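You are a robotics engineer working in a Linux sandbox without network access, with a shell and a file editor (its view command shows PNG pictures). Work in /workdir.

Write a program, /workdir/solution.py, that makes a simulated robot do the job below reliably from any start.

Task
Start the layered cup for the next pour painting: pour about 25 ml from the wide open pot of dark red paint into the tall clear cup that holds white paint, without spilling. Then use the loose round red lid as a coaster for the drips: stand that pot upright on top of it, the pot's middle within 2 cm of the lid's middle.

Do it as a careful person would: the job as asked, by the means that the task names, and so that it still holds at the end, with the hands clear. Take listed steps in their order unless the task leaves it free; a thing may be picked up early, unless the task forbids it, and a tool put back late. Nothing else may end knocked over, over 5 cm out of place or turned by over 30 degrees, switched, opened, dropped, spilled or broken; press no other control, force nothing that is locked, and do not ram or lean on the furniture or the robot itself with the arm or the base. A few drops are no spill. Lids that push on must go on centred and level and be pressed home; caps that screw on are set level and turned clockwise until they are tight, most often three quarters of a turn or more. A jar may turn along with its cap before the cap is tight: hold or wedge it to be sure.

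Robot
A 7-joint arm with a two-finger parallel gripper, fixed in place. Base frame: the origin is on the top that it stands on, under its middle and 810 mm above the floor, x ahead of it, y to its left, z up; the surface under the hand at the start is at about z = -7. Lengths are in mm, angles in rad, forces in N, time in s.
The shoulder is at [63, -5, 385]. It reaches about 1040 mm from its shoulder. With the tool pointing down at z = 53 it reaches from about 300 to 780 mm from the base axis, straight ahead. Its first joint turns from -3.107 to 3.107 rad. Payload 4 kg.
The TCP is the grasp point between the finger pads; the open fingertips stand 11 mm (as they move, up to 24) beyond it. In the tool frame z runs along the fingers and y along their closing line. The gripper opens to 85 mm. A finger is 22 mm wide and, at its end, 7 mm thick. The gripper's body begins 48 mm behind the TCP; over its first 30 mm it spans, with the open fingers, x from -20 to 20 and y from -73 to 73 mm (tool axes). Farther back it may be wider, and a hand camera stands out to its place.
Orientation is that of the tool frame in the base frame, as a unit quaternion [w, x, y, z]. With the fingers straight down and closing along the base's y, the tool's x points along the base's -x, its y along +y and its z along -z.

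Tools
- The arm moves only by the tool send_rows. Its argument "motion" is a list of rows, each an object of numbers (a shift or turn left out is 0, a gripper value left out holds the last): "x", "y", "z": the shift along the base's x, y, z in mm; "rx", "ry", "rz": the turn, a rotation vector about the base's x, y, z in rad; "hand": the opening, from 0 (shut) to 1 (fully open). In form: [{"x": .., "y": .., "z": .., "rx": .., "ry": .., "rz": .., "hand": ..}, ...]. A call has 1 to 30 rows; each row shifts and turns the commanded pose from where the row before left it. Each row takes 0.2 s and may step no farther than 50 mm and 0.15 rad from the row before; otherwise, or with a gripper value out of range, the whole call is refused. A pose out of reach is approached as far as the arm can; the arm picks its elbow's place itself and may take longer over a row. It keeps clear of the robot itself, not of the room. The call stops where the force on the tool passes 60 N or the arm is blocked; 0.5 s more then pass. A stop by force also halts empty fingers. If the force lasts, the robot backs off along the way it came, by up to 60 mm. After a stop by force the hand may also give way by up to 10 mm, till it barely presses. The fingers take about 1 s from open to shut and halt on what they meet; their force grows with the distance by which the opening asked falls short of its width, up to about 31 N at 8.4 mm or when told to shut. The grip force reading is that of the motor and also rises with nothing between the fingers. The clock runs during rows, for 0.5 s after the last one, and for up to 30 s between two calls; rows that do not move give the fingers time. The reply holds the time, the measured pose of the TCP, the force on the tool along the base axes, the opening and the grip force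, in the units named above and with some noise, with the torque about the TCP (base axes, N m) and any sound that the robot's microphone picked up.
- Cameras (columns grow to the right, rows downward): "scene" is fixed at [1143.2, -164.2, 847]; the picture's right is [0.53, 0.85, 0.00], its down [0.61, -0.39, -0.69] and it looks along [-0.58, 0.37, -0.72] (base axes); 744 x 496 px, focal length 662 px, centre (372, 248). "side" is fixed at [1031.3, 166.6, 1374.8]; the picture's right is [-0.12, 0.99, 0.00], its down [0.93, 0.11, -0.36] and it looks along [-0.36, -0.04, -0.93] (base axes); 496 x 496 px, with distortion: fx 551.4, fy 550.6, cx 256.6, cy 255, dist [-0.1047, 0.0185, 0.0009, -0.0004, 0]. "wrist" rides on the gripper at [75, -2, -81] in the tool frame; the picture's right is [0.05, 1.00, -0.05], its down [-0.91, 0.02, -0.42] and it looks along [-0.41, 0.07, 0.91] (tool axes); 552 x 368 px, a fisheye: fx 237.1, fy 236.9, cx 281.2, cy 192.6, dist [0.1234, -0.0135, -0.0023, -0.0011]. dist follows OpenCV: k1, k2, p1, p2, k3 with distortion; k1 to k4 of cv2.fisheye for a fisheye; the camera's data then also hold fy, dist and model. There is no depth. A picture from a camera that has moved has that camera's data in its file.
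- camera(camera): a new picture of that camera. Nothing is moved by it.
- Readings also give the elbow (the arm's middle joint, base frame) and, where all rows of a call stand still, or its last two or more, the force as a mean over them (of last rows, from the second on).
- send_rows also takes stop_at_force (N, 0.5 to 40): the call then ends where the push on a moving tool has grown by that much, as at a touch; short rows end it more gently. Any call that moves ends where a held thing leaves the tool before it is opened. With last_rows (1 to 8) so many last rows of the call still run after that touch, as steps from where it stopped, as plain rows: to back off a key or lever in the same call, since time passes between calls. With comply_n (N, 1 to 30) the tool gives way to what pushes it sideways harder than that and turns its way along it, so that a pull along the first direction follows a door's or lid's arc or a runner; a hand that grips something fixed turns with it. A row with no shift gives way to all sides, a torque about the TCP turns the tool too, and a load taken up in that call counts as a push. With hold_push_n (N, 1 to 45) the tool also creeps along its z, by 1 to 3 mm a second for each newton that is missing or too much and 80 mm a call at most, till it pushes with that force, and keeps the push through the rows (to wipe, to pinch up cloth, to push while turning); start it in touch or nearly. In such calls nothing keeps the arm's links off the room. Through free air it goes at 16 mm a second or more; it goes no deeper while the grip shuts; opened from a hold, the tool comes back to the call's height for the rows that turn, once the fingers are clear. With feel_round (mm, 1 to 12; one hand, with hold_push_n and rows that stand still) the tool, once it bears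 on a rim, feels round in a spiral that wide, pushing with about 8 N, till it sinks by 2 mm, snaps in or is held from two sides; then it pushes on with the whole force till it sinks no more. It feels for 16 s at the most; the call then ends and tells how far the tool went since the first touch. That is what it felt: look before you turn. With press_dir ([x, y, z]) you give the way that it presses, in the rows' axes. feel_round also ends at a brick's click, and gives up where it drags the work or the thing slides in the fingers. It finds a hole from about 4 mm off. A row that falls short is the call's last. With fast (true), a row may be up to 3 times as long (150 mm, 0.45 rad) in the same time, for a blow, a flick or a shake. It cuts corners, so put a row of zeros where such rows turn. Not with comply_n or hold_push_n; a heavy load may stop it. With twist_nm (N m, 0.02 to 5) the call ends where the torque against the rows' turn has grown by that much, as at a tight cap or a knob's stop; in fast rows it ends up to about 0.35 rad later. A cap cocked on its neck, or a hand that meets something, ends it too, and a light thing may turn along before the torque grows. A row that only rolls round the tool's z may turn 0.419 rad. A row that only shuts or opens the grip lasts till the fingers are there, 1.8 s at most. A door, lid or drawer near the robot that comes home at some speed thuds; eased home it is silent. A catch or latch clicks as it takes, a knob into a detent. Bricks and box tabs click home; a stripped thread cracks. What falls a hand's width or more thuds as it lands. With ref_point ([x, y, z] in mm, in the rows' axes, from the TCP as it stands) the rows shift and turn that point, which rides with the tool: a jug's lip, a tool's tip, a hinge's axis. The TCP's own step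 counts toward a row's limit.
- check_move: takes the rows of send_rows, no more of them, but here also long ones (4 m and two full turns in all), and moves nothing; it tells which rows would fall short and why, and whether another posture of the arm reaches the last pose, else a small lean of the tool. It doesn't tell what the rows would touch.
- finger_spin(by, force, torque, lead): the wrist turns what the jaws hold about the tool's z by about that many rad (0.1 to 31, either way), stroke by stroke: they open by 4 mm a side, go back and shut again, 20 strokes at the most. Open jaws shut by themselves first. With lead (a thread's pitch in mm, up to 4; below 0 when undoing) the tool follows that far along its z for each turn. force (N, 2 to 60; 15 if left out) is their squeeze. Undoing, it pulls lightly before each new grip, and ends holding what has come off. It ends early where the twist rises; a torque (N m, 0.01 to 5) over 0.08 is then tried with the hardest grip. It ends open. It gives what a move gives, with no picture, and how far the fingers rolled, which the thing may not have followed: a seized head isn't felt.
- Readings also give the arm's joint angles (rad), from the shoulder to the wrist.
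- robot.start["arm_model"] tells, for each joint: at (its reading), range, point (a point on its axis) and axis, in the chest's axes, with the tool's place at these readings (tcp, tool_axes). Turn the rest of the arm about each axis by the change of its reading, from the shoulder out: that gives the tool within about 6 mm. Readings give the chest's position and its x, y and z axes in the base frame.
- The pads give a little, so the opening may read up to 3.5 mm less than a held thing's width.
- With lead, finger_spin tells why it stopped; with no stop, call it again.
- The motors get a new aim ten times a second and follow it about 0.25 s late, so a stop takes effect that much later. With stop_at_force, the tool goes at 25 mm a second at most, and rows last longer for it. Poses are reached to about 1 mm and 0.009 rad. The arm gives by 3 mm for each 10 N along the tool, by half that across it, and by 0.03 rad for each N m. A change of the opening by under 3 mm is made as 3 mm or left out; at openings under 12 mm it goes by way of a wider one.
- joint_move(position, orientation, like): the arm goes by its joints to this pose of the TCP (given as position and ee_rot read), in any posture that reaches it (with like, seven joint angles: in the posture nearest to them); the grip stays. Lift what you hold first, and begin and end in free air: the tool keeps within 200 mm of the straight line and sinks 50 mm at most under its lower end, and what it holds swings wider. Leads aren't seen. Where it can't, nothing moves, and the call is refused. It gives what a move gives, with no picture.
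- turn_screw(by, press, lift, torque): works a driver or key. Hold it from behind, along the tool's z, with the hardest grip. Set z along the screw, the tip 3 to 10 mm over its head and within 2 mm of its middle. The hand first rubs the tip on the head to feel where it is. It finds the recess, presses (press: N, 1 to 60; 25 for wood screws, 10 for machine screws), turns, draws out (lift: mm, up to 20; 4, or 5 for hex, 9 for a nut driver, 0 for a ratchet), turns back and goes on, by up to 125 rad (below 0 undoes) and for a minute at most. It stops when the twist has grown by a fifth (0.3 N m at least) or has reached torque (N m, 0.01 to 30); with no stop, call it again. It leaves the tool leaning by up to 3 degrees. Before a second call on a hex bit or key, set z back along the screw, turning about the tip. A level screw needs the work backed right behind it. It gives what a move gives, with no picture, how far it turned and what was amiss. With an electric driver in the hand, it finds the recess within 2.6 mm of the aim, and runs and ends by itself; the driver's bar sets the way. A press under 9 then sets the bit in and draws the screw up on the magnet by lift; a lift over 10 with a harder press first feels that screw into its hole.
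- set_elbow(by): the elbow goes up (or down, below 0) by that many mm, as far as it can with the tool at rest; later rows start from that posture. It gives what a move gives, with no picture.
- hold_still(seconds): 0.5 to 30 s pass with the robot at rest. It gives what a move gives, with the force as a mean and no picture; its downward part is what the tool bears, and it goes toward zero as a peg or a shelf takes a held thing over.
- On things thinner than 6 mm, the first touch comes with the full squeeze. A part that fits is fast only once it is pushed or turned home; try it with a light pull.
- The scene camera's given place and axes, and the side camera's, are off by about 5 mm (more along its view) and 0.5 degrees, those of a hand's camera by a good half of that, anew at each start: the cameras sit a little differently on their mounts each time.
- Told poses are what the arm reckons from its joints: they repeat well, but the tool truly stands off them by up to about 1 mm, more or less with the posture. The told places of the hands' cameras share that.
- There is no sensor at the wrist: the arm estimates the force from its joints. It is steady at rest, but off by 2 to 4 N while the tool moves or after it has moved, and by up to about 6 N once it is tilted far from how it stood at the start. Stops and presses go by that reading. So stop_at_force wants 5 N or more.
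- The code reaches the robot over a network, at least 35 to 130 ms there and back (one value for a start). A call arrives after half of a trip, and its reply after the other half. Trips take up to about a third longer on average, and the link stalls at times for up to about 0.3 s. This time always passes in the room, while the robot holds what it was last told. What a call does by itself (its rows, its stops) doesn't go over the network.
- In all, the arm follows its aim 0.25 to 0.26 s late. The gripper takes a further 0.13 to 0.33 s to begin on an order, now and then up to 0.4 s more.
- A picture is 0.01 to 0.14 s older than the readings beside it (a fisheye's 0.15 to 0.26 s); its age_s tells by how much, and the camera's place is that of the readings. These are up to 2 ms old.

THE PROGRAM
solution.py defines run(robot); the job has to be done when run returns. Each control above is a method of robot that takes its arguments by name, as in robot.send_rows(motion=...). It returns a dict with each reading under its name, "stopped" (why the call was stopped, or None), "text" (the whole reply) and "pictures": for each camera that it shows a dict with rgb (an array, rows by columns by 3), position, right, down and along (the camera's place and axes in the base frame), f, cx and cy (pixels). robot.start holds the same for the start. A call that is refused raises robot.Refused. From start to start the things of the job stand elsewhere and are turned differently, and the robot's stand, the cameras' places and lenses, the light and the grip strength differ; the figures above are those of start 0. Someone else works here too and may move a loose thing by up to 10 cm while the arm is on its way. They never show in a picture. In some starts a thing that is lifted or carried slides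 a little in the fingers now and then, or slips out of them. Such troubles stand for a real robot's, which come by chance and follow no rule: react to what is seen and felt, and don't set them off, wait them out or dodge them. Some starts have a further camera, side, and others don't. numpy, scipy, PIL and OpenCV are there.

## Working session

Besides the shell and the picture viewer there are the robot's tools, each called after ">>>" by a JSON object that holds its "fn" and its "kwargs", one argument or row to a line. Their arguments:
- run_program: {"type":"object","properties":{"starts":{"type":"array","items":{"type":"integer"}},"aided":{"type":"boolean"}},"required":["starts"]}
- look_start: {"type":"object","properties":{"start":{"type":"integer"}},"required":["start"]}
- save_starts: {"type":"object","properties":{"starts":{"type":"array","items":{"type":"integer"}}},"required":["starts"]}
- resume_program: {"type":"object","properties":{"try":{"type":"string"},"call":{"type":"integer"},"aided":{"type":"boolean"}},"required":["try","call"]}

Start 0 reads:
time_s: 0.0
position: [342.8, 250.7, 337.8]
ee_rot: [0.0, -0.001, 1.0, 0.0]
contact_force: [0.0, 0.0, 0.0]
ft_torque: [0.0, 0.0, 0.0]
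opening: 85.2
grasp_force: 0.2
joint angles: [0.545, 0.25, -0.22, 1.81, 0.061, 1.087, 2.356]
elbow: [151.1, 48.9, 793.1]
chest position: [-0.1, 0.0, 384.7]
chest axes: [[1.0, 0.0004, 0.0], [-0.0004, 1.0, 0.0], [0.0, 0.0, 1.0]]
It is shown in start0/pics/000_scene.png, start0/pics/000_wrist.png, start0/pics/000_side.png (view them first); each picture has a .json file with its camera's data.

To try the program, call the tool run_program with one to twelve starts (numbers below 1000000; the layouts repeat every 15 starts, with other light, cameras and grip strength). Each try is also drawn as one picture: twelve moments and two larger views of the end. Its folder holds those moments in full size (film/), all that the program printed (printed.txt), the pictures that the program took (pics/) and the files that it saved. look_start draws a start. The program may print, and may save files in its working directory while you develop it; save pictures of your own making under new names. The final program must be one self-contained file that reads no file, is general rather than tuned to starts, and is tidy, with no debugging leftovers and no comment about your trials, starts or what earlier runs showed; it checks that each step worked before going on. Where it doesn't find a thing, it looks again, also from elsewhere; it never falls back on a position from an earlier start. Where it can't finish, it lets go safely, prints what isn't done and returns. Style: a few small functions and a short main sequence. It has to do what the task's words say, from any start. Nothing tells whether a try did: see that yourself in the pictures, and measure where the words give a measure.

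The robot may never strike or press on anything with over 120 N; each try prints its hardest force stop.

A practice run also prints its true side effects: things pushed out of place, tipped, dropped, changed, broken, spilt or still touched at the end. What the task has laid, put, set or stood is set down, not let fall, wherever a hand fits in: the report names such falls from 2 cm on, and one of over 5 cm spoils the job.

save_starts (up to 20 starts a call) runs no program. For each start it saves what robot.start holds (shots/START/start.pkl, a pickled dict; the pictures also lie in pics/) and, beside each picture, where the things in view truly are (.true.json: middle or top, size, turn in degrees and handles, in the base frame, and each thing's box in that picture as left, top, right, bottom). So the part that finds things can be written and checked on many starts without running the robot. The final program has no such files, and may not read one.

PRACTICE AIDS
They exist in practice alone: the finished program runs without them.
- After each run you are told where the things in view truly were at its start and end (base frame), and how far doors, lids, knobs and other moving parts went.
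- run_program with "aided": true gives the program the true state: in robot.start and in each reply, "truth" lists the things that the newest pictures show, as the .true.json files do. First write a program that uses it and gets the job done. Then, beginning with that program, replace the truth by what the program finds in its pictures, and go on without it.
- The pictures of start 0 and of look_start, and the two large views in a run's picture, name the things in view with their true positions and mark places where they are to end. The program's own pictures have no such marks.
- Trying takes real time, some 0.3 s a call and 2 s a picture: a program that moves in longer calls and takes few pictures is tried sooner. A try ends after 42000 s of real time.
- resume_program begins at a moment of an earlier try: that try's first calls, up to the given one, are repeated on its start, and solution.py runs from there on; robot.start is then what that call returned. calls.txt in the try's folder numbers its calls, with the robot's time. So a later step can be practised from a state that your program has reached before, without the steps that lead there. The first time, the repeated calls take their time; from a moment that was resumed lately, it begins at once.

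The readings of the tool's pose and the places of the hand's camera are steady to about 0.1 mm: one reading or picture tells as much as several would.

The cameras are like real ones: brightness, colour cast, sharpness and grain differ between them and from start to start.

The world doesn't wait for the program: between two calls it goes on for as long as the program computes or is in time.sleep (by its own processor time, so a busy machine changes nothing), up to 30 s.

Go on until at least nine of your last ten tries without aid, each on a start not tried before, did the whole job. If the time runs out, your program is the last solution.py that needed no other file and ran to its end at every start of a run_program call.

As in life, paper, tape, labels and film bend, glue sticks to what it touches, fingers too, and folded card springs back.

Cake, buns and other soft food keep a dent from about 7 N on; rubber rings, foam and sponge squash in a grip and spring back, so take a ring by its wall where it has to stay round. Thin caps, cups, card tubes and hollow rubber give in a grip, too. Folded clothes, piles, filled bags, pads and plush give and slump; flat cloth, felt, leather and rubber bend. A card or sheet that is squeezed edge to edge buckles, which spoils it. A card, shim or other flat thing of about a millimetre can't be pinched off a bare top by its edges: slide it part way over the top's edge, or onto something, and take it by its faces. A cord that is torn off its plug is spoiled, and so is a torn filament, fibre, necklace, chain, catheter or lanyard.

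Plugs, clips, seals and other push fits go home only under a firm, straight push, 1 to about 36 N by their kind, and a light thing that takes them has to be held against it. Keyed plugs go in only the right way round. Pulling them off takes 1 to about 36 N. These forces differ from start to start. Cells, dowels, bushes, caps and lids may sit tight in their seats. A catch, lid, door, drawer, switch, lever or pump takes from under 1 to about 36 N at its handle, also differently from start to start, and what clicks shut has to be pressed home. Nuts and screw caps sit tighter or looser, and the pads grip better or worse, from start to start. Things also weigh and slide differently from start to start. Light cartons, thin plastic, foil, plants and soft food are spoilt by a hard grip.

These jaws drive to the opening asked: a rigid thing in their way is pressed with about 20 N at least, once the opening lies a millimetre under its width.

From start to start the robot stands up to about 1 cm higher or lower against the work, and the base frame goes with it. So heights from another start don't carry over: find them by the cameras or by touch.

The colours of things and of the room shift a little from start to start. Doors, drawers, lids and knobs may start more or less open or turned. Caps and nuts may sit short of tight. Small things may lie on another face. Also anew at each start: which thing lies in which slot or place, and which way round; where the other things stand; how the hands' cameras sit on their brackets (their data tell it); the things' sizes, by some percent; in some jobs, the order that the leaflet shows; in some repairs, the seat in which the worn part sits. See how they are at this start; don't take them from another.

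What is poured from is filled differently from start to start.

```bash
cd /workdir; ls -laR . | head -50; for f in start0/pics/*.json; do echo $f; cat $f; echo; done; nproc; free -g; python3 -V
```

```text
.:
total 16
drwxr-xr-x  4 agent agent 4096 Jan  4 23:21 .
drwxr-xr-x 22 root  root  4096 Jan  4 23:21 ..
drwxr-xr-x  2 agent agent 4096 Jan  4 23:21 pics
drwxr-xr-x  3 agent agent 4096 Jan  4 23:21 start0

./pics:
total 8
drwxr-xr-x 2 agent agent 4096 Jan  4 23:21 .
drwxr-xr-x 4 agent agent 4096 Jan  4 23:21 ..

./start0:
total 12
drwxr-xr-x 3 agent agent 4096 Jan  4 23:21 .
drwxr-xr-x 4 agent agent 4096 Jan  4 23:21 ..
drwxr-xr-x 2 agent agent 4096 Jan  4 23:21 pics

./start0/pics:
total 1320
drwxr-xr-x 2 agent agent   4096 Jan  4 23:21 .
drwxr-xr-x 3 agent agent   4096 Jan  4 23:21 ..
-rw-r--r-- 1 agent agent    196 Jan  1  1970 000_scene.json
-rw-r--r-- 1 agent agent 673865 Jan  1  1970 000_scene.png
-rw-r--r-- 1 agent agent    274 Jan  1  1970 000_side.json
-rw-r--r-- 1 agent agent 372389 Jan  1  1970 000_side.png
-rw-r--r-- 1 agent agent    271 Jan  1  1970 000_wrist.json
-rw-r--r-- 1 agent agent 280257 Jan  1  1970 000_wrist.png
start0/pics/000_scene.json
{"position": [1143.2, -164.2, 847.0], "right": [0.5328, 0.8462, 0.0], "down": [0.6116, -0.3851, -0.6912], "along": [-0.5849, 0.3683, -0.7227], "f": 662.3, "cx": 372.0, "cy": 248.0, "age_s": 0.024}
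start0/pics/000_side.json
{"position": [1031.3, 166.6, 1374.8], "right": [-0.1213, 0.9926, 0.0], "down": [0.9266, 0.1132, -0.3587], "along": [-0.356, -0.0435, -0.9335], "f": 551.4, "cx": 256.6, "cy": 255.0, "fy": 550.6, "dist": [-0.1047, 0.0185, 0.0009, -0.0004, 0], "model": "radial", "age_s": 0.04}
start0/pics/000_wrist.json
{"position": [268.4, 248.6, 418.2], "right": [-0.0518, 0.9972, 0.0534], "down": [0.9092, 0.025, 0.4155], "along": [0.413, 0.0701, -0.9081], "f": 237.1, "cx": 281.2, "cy": 192.6, "fy": 236.9, "dist": [0.1234, -0.0135, -0.0023, -0.0011], "model": "fisheye", "age_s": 0.187}
2
               total        used        free      shared  buff/cache   available
Mem:               3           0           3           0           0           3
Swap:              0           0           0
Python 3.13.15
```

View /workdir/start0/pics/000_scene.png

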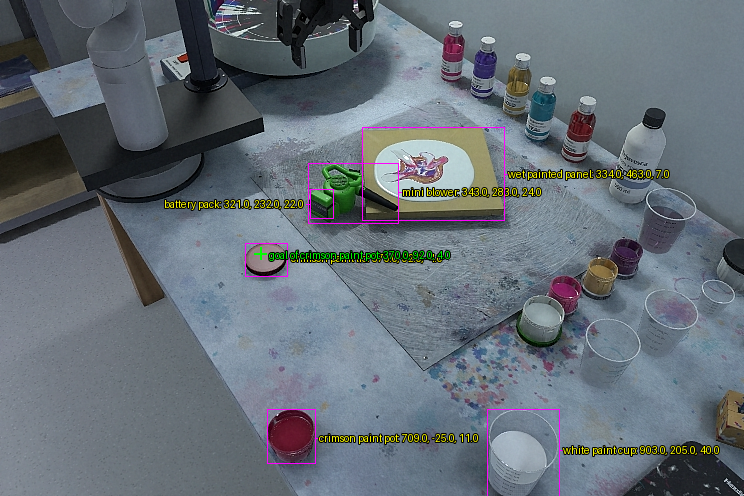

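View /workdir/start0/pics/000_wrist.png

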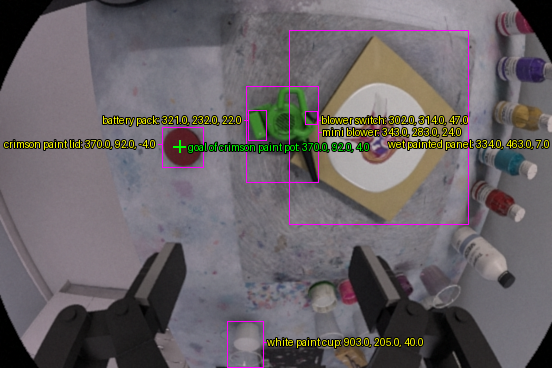

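View /workdir/start0/pics/000_side.png

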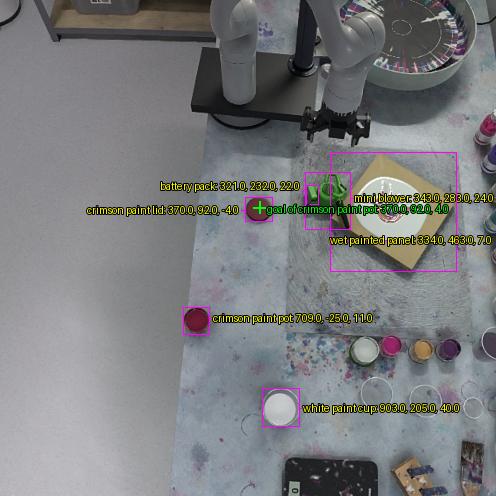

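>>> {"fn": "save_starts", "kwargs": {
  "starts": [0,1,2,3,4,5,6,7,8,9,10,11,12,13,14,15,16,17,18,19]
}}

```text
shots/0: start.pkl, pics/000_scene.true.json, pics/000_wrist.true.json, pics/000_side.true.json
shots/1: start.pkl, pics/000_scene.true.json, pics/000_wrist.true.json, pics/000_side.true.json
shots/2: start.pkl, pics/000_scene.true.json, pics/000_wrist.true.json, pics/000_side.true.json
shots/3: start.pkl, pics/000_scene.true.json, pics/000_wrist.true.json, pics/000_side.true.json
shots/4: start.pkl, pics/000_scene.true.json, pics/000_wrist.true.json, pics/000_side.true.json
shots/5: start.pkl, pics/000_scene.true.json, pics/000_wrist.true.json, pics/000_side.true.json
shots/6: start.pkl, pics/000_scene.true.json, pics/000_wrist.true.json, pics/000_side.true.json
shots/7: start.pkl, pics/000_scene.true.json, pics/000_wrist.true.json, pics/000_side.true.json
shots/8: start.pkl, pics/000_scene.true.json, pics/000_wrist.true.json, pics/000_side.true.json
shots/9: start.pkl, pics/000_scene.true.json, pics/000_wrist.true.json, pics/000_side.true.json
shots/10: start.pkl, pics/000_scene.true.json, pics/000_wrist.true.json, pics/000_side.true.json
shots/11: start.pkl, pics/000_scene.true.json, pics/000_wrist.true.json, pics/000_side.true.json
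shots/12: start.pkl, pics/000_scene.true.json, pics/000_wrist.true.json, pics/000_side.true.json
shots/13: start.pkl, pics/000_scene.true.json, pics/000_wrist.true.json, pics/000_side.true.json
shots/14: start.pkl, pics/000_scene.true.json, pics/000_wrist.true.json, pics/000_side.true.json
shots/15: start.pkl, pics/000_scene.true.json, pics/000_wrist.true.json, pics/000_side.true.json
shots/16: start.pkl, pics/000_scene.true.json, pics/000_wrist.true.json, pics/000_side.true.json
shots/17: start.pkl, pics/000_scene.true.json, pics/000_wrist.true.json, pics/000_side.true.json
shots/18: start.pkl, pics/000_scene.true.json, pics/000_wrist.true.json, pics/000_side.true.json
shots/19: start.pkl, pics/000_scene.true.json, pics/000_wrist.true.json, pics/000_side.true.json
```

```bash
cd /workdir; ls -R shots/0; cat shots/0/pics/000_scene.true.json; echo; cat shots/0/pics/000_side.true.json; python3 -c "
import pickle
s=pickle.load(open('shots/0/start.pkl','rb'))
for k,v in s.items():
    if k=='pictures':
        for c,p in v.items(): print(c,{a:(b if a!='rgb' else b.shape) for a,b in p.items()})
    else: print(k,repr(v))
"; pip list 2>/dev/null
```

```text
shots/0:
pics
start.pkl

shots/0/pics:
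000_scene.json
000_scene.png
000_scene.true.json
000_side.json
000_side.png
000_side.true.json
000_wrist.json
000_wrist.png
000_wrist.true.json
{"time_s": 0.0, "things": [{"name": "crimson paint pot", "centre": [709.0, -25.0, 11.0], "size": [64.0, 62.0, 42.0], "yaw": -7.0, "tilt": 0, "foot_top_z": [-10.0, 32.0], "box": [267, 409, 315, 463]}, {"name": "white paint cup", "centre": [903.0, 205.0, 40.0], "size": [84.0, 82.0, 100.0], "yaw": 23.0, "tilt": 0, "foot_top_z": [-10.0, 90.0], "box": [487, 409, 559, 496]}, {"name": "crimson paint lid", "centre": [370.0, 92.0, -4.0], "size": [71.0, 71.0, 11.0], "yaw": -20.0, "tilt": 0, "foot_top_z": [-10.0, 1.0], "box": [245, 243, 287, 276]}, {"name": "blower switch", "centre": [302.0, 314.0, 47.0], "handles": [[295.0, 309.0, 46.0]], "moves": "turns", "axis": [0.0, 0.0, 1.0], "pivot": [304.0, 312.0, 46.0], "now": 8.0, "shut_open": [8.0, -8.0]}, {"name": "battery pack", "centre": [321.0, 232.0, 22.0], "size": [42.0, 18.0, 42.0], "yaw": 21.0, "tilt": 0, "foot_top_z": [1.0, 43.0], "box": [310, 189, 333, 218]}, {"name": "mini blower", "centre": [343.0, 283.0, 24.0], "size": [173.0, 98.0, 61.0], "yaw": 21.0, "tilt": 0, "foot_top_z": [-7.0, 54.0], "box": [308, 163, 398, 223]}, {"name": "wet painted panel", "centre": [334.0, 463.0, 7.0], "size": [254.0, 254.0, 28.0], "yaw": -29.0, "tilt": 0, "foot_top_z": [-7.0, 21.0], "box": [362, 127, 504, 220]}]}
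{"time_s": 0.0, "things": [{"name": "crimson paint pot", "centre": [709.0, -25.0, 11.0], "size": [64.0, 62.0, 42.0], "yaw": -7.0, "tilt": 0, "foot_top_z": [-10.0, 32.0], "box": [183, 307, 209, 334]}, {"name": "white paint cup", "centre": [903.0, 205.0, 40.0], "size": [84.0, 82.0, 100.0], "yaw": 23.0, "tilt": 0, "foot_top_z": [-10.0, 90.0], "box": [262, 388, 299, 426]}, {"name": "crimson paint lid", "centre": [370.0, 92.0, -4.0], "size": [71.0, 71.0, 11.0], "yaw": -20.0, "tilt": 0, "foot_top_z": [-10.0, 1.0], "box": [245, 197, 272, 221]}, {"name": "blower switch", "centre": [302.0, 314.0, 47.0], "handles": [[295.0, 309.0, 46.0]], "moves": "turns", "axis": [0.0, 0.0, 1.0], "pivot": [304.0, 312.0, 46.0], "now": 8.0, "shut_open": [8.0, -8.0]}, {"name": "battery pack", "centre": [321.0, 232.0, 22.0], "size": [42.0, 18.0, 42.0], "yaw": 21.0, "tilt": 0, "foot_top_z": [1.0, 43.0], "box": [306, 185, 318, 204]}, {"name": "mini blower", "centre": [343.0, 283.0, 24.0], "size": [173.0, 98.0, 61.0], "yaw": 21.0, "tilt": 0, "foot_top_z": [-7.0, 54.0], "box": [305, 172, 350, 229]}, {"name": "wet painted panel", "centre": [334.0, 463.0, 7.0], "size": [254.0, 254.0, 28.0], "yaw": -29.0, "tilt": 0, "foot_top_z": [-7.0, 21.0], "box": [330, 152, 456, 271]}]}stopped None
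text 'time_s: 0.0\nposition: [342.8, 250.7, 337.8]\nee_rot: [0.0, -0.001, 1.0, 0.0]\ncontact_force: [0.0, 0.0, 0.0]\nft_torque: [0.0, 0.0, 0.0]\nopening: 85.2\ngrasp_force: 0.2\njoint angles: [0.545, 0.25, -0.22, 1.81, 0.061, 1.087, 2.356]\nelbow: [151.1, 48.9, 793.1]\nchest position: [-0.1, 0.0, 384.7]\nchest axes: [[1.0, 0.0004, 0.0], [-0.0004, 1.0, 0.0], [0.0, 0.0, 1.0]]'
time_s 0.0
position [342.8, 250.7, 337.8]
ee_rot [0.0, -0.001, 1.0, 0.0]
contact_force [0.0, 0.0, 0.0]
ft_torque [0.0, 0.0, 0.0]
opening 85.2
grasp_force 0.2
joint angles [0.545, 0.25, -0.22, 1.81, 0.061, 1.087, 2.356]
elbow [151.1, 48.9, 793.1]
chest position [-0.1, 0.0, 384.7]
chest axes [[1.0, 0.0004, 0.0], [-0.0004, 1.0, 0.0], [0.0, 0.0, 1.0]]
scene {'position': array([1143.2, -164.2,  847. ]), 'right': array([0.5328, 0.8462, 0.    ]), 'down': array([ 0.6116, -0.3851, -0.6912]), 'along': array([-0.5849,  0.3683, -0.7227]), 'f': 662.3, 'cx': 372.0, 'cy': 248.0, 'age_s': 0.024, 'rgb': (496, 744, 3)}
wrist {'position': array([268.4, 248.6, 418.2]), 'right': array([-0.0518,  0.9972,  0.0534]), 'down': array([0.9092, 0.025 , 0.4155]), 'along': array([ 0.413 ,  0.0701, -0.9081]), 'f': 237.1, 'cx': 281.2, 'cy': 192.6, 'fy': 236.9, 'dist': array([ 0.1234, -0.0135, -0.0023, -0.0011]), 'model': 'fisheye', 'age_s': 0.187, 'rgb': (368, 552, 3)}
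side {'position': array([1031.3,  166.6, 1374.8]), 'right': array([-0.1213,  0.9926,  0.    ]), 'down': array([ 0.9266,  0.1132, -0.3587]), 'along': array([-0.356 , -0.0435, -0.9335]), 'f': 551.4, 'cx': 256.6, 'cy': 255.0, 'fy': 550.6, 'dist': array([-0.1047,  0.0185,  0.0009, -0.0004,  0.    ]), 'model': 'radial', 'age_s': 0.04, 'rgb': (496, 496, 3)}
arm_model {'at': [0.54472, 0.24993, -0.21974, 1.80991, 0.06091, 1.08786, 2.35689], 'range': [[-3.05433, 3.05433], [-2.19911, 2.19911], [-3.05433, 3.05433], [0.03491, 2.53073], [-3.05433, 3.05433], [-2.04204, 2.04204], [-3.05433, 3.05433]], 'point': [[60.0, 0.0, -128.3], [62.8, -4.6, 0.0], [110.6, 16.9, 203.9], [150.7, 48.5, 408.1], [276.8, 183.8, 311.7], [343.0, 250.3, 262.6], [342.9, 250.5, 95.1]], 'axis': [[0.0, 0.0, 1.0], [-0.5182, 0.8553, 0.0], [-0.2115, -0.1282, -0.9689], [-0.6864, 0.7252, 0.0539], [-0.6259, -0.6269, 0.464], [-0.7077, 0.7065, 0.0], [-0.0003, -0.0003, 1.0]], 'slides': [False, False, False, False, False, False, False], 'tcp': [342.9, 250.5, -46.9], 'tool_axes': [[-1.0, -0.0015, -0.0003], [-0.0015, 1.0, 0.0003], [0.0003, 0.0003, -1.0]]}
```

```bash
cd /workdir; cat > tab.py <<'E'
import pickle,json,glob,sys
import numpy as np
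for i in sorted(int(p.split('/')[1]) for p in glob.glob('shots/*')):
    s=pickle.load(open(f'shots/{i}/start.pkl','rb'))
    T={}
    for f in glob.glob(f'shots/{i}/pics/*.true.json'):
        for t in json.load(open(f))['things']: T.setdefault(t['name'],t); T[t['name']].setdefault('cams',[]).append(f.split('_')[-1][:2])
    print(i,list(s['pictures']),s['position'],s['ee_rot'],s['pictures']['scene']['position'],s['chest position'])
    for n in ['crimson paint pot','white paint cup','crimson paint lid']:
        t=T.get(n)
        print('    ',n,t and (t['centre'],t['size'],t['foot_top_z'],t['tilt'],t['cams']))
    print('    ',[(n,t['centre']) for n,t in T.items() if 'paint ' not in n and 'switch' not in n and 'batt' not in n])
E
python3 tab.py; python3 -c "import cv2,scipy,numpy;print(cv2.__version__,scipy.__version__,numpy.__version__)"; python3 -c "import matplotlib"
```

```text
0 ['scene', 'wrist', 'side'] [342.8, 250.7, 337.8] [0.0, -0.001, 1.0, 0.0] [1143.2 -164.2  847. ] [-0.1, 0.0, 384.7]
     crimson paint pot ([709.0, -25.0, 11.0], [64.0, 62.0, 42.0], [-10.0, 32.0], 0, ['wr', 'si', 'sc'])
     white paint cup ([903.0, 205.0, 40.0], [84.0, 82.0, 100.0], [-10.0, 90.0], 0, ['wr', 'si', 'sc'])
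     crimson paint lid ([370.0, 92.0, -4.0], [71.0, 71.0, 11.0], [-10.0, 1.0], 0, ['wr', 'si', 'sc'])
     [('mini blower', [343.0, 283.0, 24.0]), ('wet painted panel', [334.0, 463.0, 7.0])]
1 ['scene', 'wrist', 'side'] [128.6, -441.1, 377.3] [0.0, 0.0, 1.0, 0.001] [ 842.  -818.3  824.4] [-0.1, 0.1, 384.7]
     crimson paint pot ([447.0, -288.0, 15.0], [64.0, 62.0, 42.0], [-6.0, 36.0], 0, ['wr', 'si', 'sc'])
     white paint cup ([689.0, -480.0, 44.0], [84.0, 82.0, 100.0], [-6.0, 94.0], 0, ['wr', 'si', 'sc'])
     crimson paint lid ([279.0, -197.0, -1.0], [71.0, 71.0, 11.0], [-6.0, 5.0], 0, ['wr', 'si', 'sc'])
     []
2 ['scene', 'wrist', 'side'] [413.1, -201.2, 424.7] [-0.001, -0.002, 1.0, 0.001] [740.  376.2 779.8] [-0.1, 0.1, 384.7]
     crimson paint pot ([431.0, -91.0, 17.0], [64.0, 62.0, 42.0], [-4.0, 38.0], 0, ['wr', 'si', 'sc'])
     white paint cup ([673.0, -67.0, 46.0], [84.0, 82.0, 100.0], [-4.0, 96.0], 0, ['wr', 'si', 'sc'])
     crimson paint lid ([361.0, -7.0, 1.0], [71.0, 71.0, 11.0], [-4.0, 7.0], 0, ['wr', 'si', 'sc'])
     []
3 ['scene', 'wrist', 'side'] [240.7, 461.0, 341.9] [0.0, 0.0, 1.0, 0.0] [941.7 688.3 701.1] [0.0, -0.0, 384.8]
     crimson paint pot ([443.0, 419.0, 13.0], [64.0, 62.0, 42.0], [-9.0, 34.0], 0, ['wr', 'si', 'sc'])
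     white paint cup ([401.0, 280.0, 41.0], [84.0, 82.0, 100.0], [-9.0, 92.0], 0, ['wr', 'si', 'sc'])
     crimson paint lid ([569.0, 528.0, -3.0], [71.0, 71.0, 11.0], [-9.0, 2.0], 0, ['wr', 'si', 'sc'])
     []
4 ['scene', 'wrist', 'side'] [297.9, 361.3, 430.3] [0.0, 0.0, 1.0, 0.0] [ 86.  870.4 874.9] [-0.0, 0.2, 384.9]
     crimson paint pot ([385.0, 308.0, 19.0], [64.0, 62.0, 42.0], [-3.0, 40.0], 0, ['wr', 'si', 'sc'])
     white paint cup ([181.0, 207.0, 47.0], [84.0, 82.0, 100.0], [-3.0, 98.0], 0, ['wr', 'si', 'sc'])
     crimson paint lid ([627.0, 486.0, 3.0], [71.0, 71.0, 11.0], [-3.0, 8.0], 0, ['wr', 'si', 'sc'])
     []
5 ['scene', 'wrist', 'side'] [323.5, 326.5, 353.4] [-0.001, 0.0, 1.0, 0.001] [753.7 779.3 815.6] [0.2, -0.0, 384.8]
     crimson paint pot ([618.0, 12.0, 19.0], [64.0, 62.0, 42.0], [-2.0, 40.0], 0, ['wr', 'si', 'sc'])
     white paint cup ([334.0, 75.0, 48.0], [84.0, 82.0, 100.0], [-2.0, 98.0], 0, ['wr', 'si', 'sc'])
     crimson paint lid ([854.0, -54.0, 4.0], [71.0, 71.0, 11.0], [-2.0, 9.0], 0, ['wr', 'si', 'sc'])
     []
6 ['scene', 'wrist', 'side'] [349.9, -415.7, 335.8] [0.0, 0.0, 1.0, -0.001] [ 761.5 -702.4  853.8] [-0.1, -0.0, 384.9]
     crimson paint pot ([693.0, -100.0, 14.0], [64.0, 62.0, 42.0], [-7.0, 35.0], 0, ['wr', 'si', 'sc'])
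     white paint cup ([818.0, -96.0, 43.0], [84.0, 82.0, 100.0], [-7.0, 93.0], 0, ['wr', 'si', 'sc'])
     crimson paint lid ([385.0, 42.0, -2.0], [71.0, 71.0, 11.0], [-7.0, 4.0], 0, ['wr', 'si', 'sc'])
     []
7 ['scene', 'wrist', 'side'] [475.9, 88.0, 422.7] [0.0, 0.0, 1.0, 0.0] [ 929.6 -485.2 1114.7] [-0.2, -0.1, 384.9]
     crimson paint pot ([553.0, -15.0, 19.0], [64.0, 62.0, 42.0], [-2.0, 40.0], 0, ['wr', 'si', 'sc'])
     white paint cup ([695.0, 9.0, 48.0], [84.0, 82.0, 100.0], [-2.0, 98.0], 0, ['wr', 'si', 'sc'])
     crimson paint lid ([379.0, 71.0, 3.0], [71.0, 71.0, 11.0], [-2.0, 9.0], 0, ['wr', 'si', 'sc'])
     [('mini blower', [367.0, 254.0, 31.0])]
8 ['scene', 'wrist', 'side'] [470.2, -272.3, 371.1] [0.0, 0.0, 1.0, 0.0] [587.3 560.6 807.3] [0.0, -0.1, 384.8]
     crimson paint pot ([551.0, -90.0, 15.0], [64.0, 62.0, 42.0], [-7.0, 36.0], 0, ['wr', 'si', 'sc'])
     white paint cup ([847.0, -24.0, 44.0], [84.0, 82.0, 100.0], [-7.0, 94.0], 0, ['wr', 'si', 'sc'])
     crimson paint lid ([365.0, 52.0, -1.0], [71.0, 71.0, 11.0], [-7.0, 4.0], 0, ['wr', 'si', 'sc'])
     []
9 ['scene', 'wrist', 'side'] [471.9, -235.6, 372.4] [0.0, 0.0, 1.0, 0.0] [154.7 589.7 607.9] [-0.2, -0.0, 384.9]
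     crimson paint pot ([486.0, 0.0, 18.0], [64.0, 62.0, 42.0], [-3.0, 39.0], 0, ['wr', 'si', 'sc'])
     white paint cup ([685.0, 26.0, 47.0], [84.0, 82.0, 100.0], [-3.0, 97.0], 0, ['wr', 'si', 'sc'])
     crimson paint lid ([358.0, 85.0, 2.0], [71.0, 71.0, 11.0], [-3.0, 8.0], 0, ['wr', 'si', 'sc'])
     []
10 ['scene', 'wrist', 'side'] [308.7, 349.5, 363.6] [0.0, -0.001, 1.0, 0.0] [ 876.4 -126.9 1112. ] [-0.0, -0.0, 384.8]
     crimson paint pot ([386.0, 278.0, 14.0], [64.0, 62.0, 42.0], [-7.0, 35.0], 0, ['wr', 'si', 'sc'])
     white paint cup ([484.0, 429.0, 43.0], [84.0, 82.0, 100.0], [-7.0, 93.0], 0, ['wr', 'si', 'sc'])
     crimson paint lid ([229.0, 260.0, -2.0], [71.0, 71.0, 11.0], [-7.0, 4.0], 0, ['wr', 'si', 'sc'])
     [('blower impeller', [84.0, 379.0, 51.0]), ('mini blower', [84.0, 410.0, 26.0])]
11 ['scene', 'wrist', 'side'] [528.0, 129.0, 404.3] [0.0, 0.001, 1.0, 0.0] [1126.8 -124.1  879.4] [0.0, -0.1, 384.7]
     crimson paint pot ([639.0, -47.0, 21.0], [64.0, 62.0, 42.0], [-1.0, 42.0], 0, ['wr', 'si', 'sc'])
     white paint cup ([891.0, 73.0, 50.0], [84.0, 82.0, 100.0], [-1.0, 100.0], 0, ['wr', 'si', 'sc'])
     crimson paint lid ([373.0, 52.0, 5.0], [71.0, 71.0, 11.0], [-1.0, 10.0], 0, ['wr', 'si', 'sc'])
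     [('blower impeller', [337.0, 229.0, 58.0]), ('mini blower', [339.0, 259.0, 33.0])]
12 ['scene', 'wrist', 'side'] [465.7, 279.9, 395.8] [0.001, 0.0, 1.0, 0.001] [1286.5   57.1  694.1] [0.2, 0.0, 384.8]
     crimson paint pot ([567.0, -82.0, 14.0], [64.0, 62.0, 42.0], [-7.0, 36.0], 0, ['wr', 'si', 'sc'])
     white paint cup ([350.0, 62.0, 43.0], [84.0, 82.0, 100.0], [-7.0, 94.0], 0, ['wr', 'si', 'sc'])
     crimson paint lid ([866.0, -27.0, -1.0], [71.0, 71.0, 11.0], [-7.0, 4.0], 0, ['wr', 'si', 'sc'])
     []
13 ['scene', 'wrist', 'side'] [441.7, 306.1, 366.1] [0.0, 0.0, 1.0, -0.001] [ 757.1 -357.5  852.2] [0.1, 0.2, 384.7]
     crimson paint pot ([612.0, -107.0, 16.0], [64.0, 62.0, 42.0], [-5.0, 37.0], 0, ['wr', 'si', 'sc'])
     white paint cup ([752.0, 52.0, 45.0], [84.0, 82.0, 100.0], [-5.0, 95.0], 0, ['wr', 'si', 'sc'])
     crimson paint lid ([357.0, 33.0, 1.0], [71.0, 71.0, 11.0], [-5.0, 6.0], 0, ['wr', 'si', 'sc'])
     [('blower impeller', [311.0, 227.0, 54.0]), ('mini blower', [336.0, 245.0, 29.0]), ('wet painted panel', [289.0, 385.0, 12.0])]
14 ['scene', 'wrist', 'side'] [85.4, 451.8, 364.0] [0.0, 0.0, 1.0, 0.0] [903.8 210.6 713.8] [-0.1, 0.1, 384.8]
     crimson paint pot ([403.0, 391.0, 13.0], [64.0, 62.0, 42.0], [-8.0, 34.0], 0, ['wr', 'si', 'sc'])
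     white paint cup ([307.0, 415.0, 42.0], [84.0, 82.0, 100.0], [-8.0, 92.0], 0, ['wr', 'si', 'sc'])
     crimson paint lid ([553.0, 551.0, -2.0], [71.0, 71.0, 11.0], [-8.0, 3.0], 0, ['wr', 'si', 'sc'])
     []
15 ['scene', 'wrist', 'side'] [461.5, -286.4, 374.1] [0.0, 0.0, 1.0, 0.0] [ 799.3 -792.8  727. ] [0.1, 0.0, 384.9]
     crimson paint pot ([709.0, -25.0, 11.0], [64.0, 62.0, 42.0], [-10.0, 32.0], 0, ['wr', 'si', 'sc'])
     white paint cup ([903.0, 205.0, 40.0], [84.0, 82.0, 100.0], [-10.0, 90.0], 0, ['wr', 'si', 'sc'])
     crimson paint lid ([370.0, 92.0, -4.0], [71.0, 71.0, 11.0], [-10.0, 1.0], 0, ['wr', 'si', 'sc'])
     []
16 ['scene', 'wrist', 'side'] [458.3, -39.1, 392.7] [0.0, 0.0, 1.0, 0.0] [ 808.8 -615.4  907.7] [0.2, 0.0, 384.7]
     crimson paint pot ([447.0, -288.0, 15.0], [64.0, 62.0, 42.0], [-6.0, 36.0], 0, ['wr', 'si', 'sc'])
     white paint cup ([689.0, -480.0, 44.0], [84.0, 82.0, 100.0], [-6.0, 94.0], 0, ['wr', 'si', 'sc'])
     crimson paint lid ([279.0, -197.0, -1.0], [71.0, 71.0, 11.0], [-6.0, 5.0], 0, ['wr', 'si', 'sc'])
     [('mini blower', [360.0, -27.0, 28.0]), ('wet painted panel', [491.0, 57.0, 11.0])]
17 ['scene', 'wrist', 'side'] [459.0, 291.2, 374.0] [0.001, 0.0, 1.0, 0.001] [ 185.8 -395.7  833.9] [-0.2, 0.0, 384.7]
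     crimson paint pot ([431.0, -91.0, 17.0], [64.0, 62.0, 42.0], [-4.0, 38.0], 0, ['wr', 'si', 'sc'])
     white paint cup ([673.0, -67.0, 46.0], [84.0, 82.0, 100.0], [-4.0, 96.0], 0, ['wr', 'si', 'sc'])
     crimson paint lid ([361.0, -7.0, 1.0], [71.0, 71.0, 11.0], [-4.0, 7.0], 0, ['wr', 'si', 'sc'])
     [('blower impeller', [374.0, 164.0, 54.0]), ('wet painted panel', [411.0, 397.0, 13.0]), ('mini blower', [389.0, 192.0, 29.0]), ('bottle cap', [628.0, 605.0, 173.0])]
18 ['scene', 'wrist', 'side'] [144.1, 428.2, 343.5] [0.0, 0.001, 1.0, 0.001] [483.3 -97.5 849.6] [-0.2, -0.0, 384.9]
     crimson paint pot ([443.0, 419.0, 13.0], [64.0, 62.0, 42.0], [-9.0, 34.0], 0, ['wr', 'si', 'sc'])
     white paint cup ([401.0, 280.0, 41.0], [84.0, 82.0, 100.0], [-9.0, 92.0], 0, ['wr', 'si', 'sc'])
     crimson paint lid ([569.0, 528.0, -3.0], [71.0, 71.0, 11.0], [-9.0, 2.0], 0, ['wr', 'si', 'sc'])
     []
19 ['scene', 'wrist', 'side'] [52.4, 457.0, 376.1] [0.0, 0.0, 1.0, 0.0] [ 342.2 1077.7  805.7] [0.2, 0.0, 384.6]
     crimson paint pot ([385.0, 308.0, 19.0], [64.0, 62.0, 42.0], [-3.0, 40.0], 0, ['wr', 'si', 'sc'])
     white paint cup ([181.0, 207.0, 47.0], [84.0, 82.0, 100.0], [-3.0, 98.0], 0, ['wr', 'si', 'sc'])
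     crimson paint lid ([627.0, 486.0, 3.0], [71.0, 71.0, 11.0], [-3.0, 8.0], 0, ['wr', 'si', 'sc'])
     []
4.12.0 1.16.1 2.3.5Traceback (most recent call last):
  File "<string>", line 1, in <module>
    import matplotlib
ModuleNotFoundError: No module named 'matplotlib'
```

```bash
cd /workdir; mkdir -p v; python3 -c "
import cv2,numpy as np
for c in ['scene','wrist']:
  for k in range(3):
    ims=[cv2.imread(f'shots/{i}/pics/000_{c}.png') for i in range(k*6,k*6+6)]
    for j,im in enumerate(ims): cv2.putText(im,str(k*6+j),(5,25),0,0.9,(0,255,255),2)
    cv2.imwrite(f'v/{c}{k}.png',np.vstack([np.hstack(ims[j:j+2]) for j in (0,2,4)]))
"
```

```text
(no output)
```

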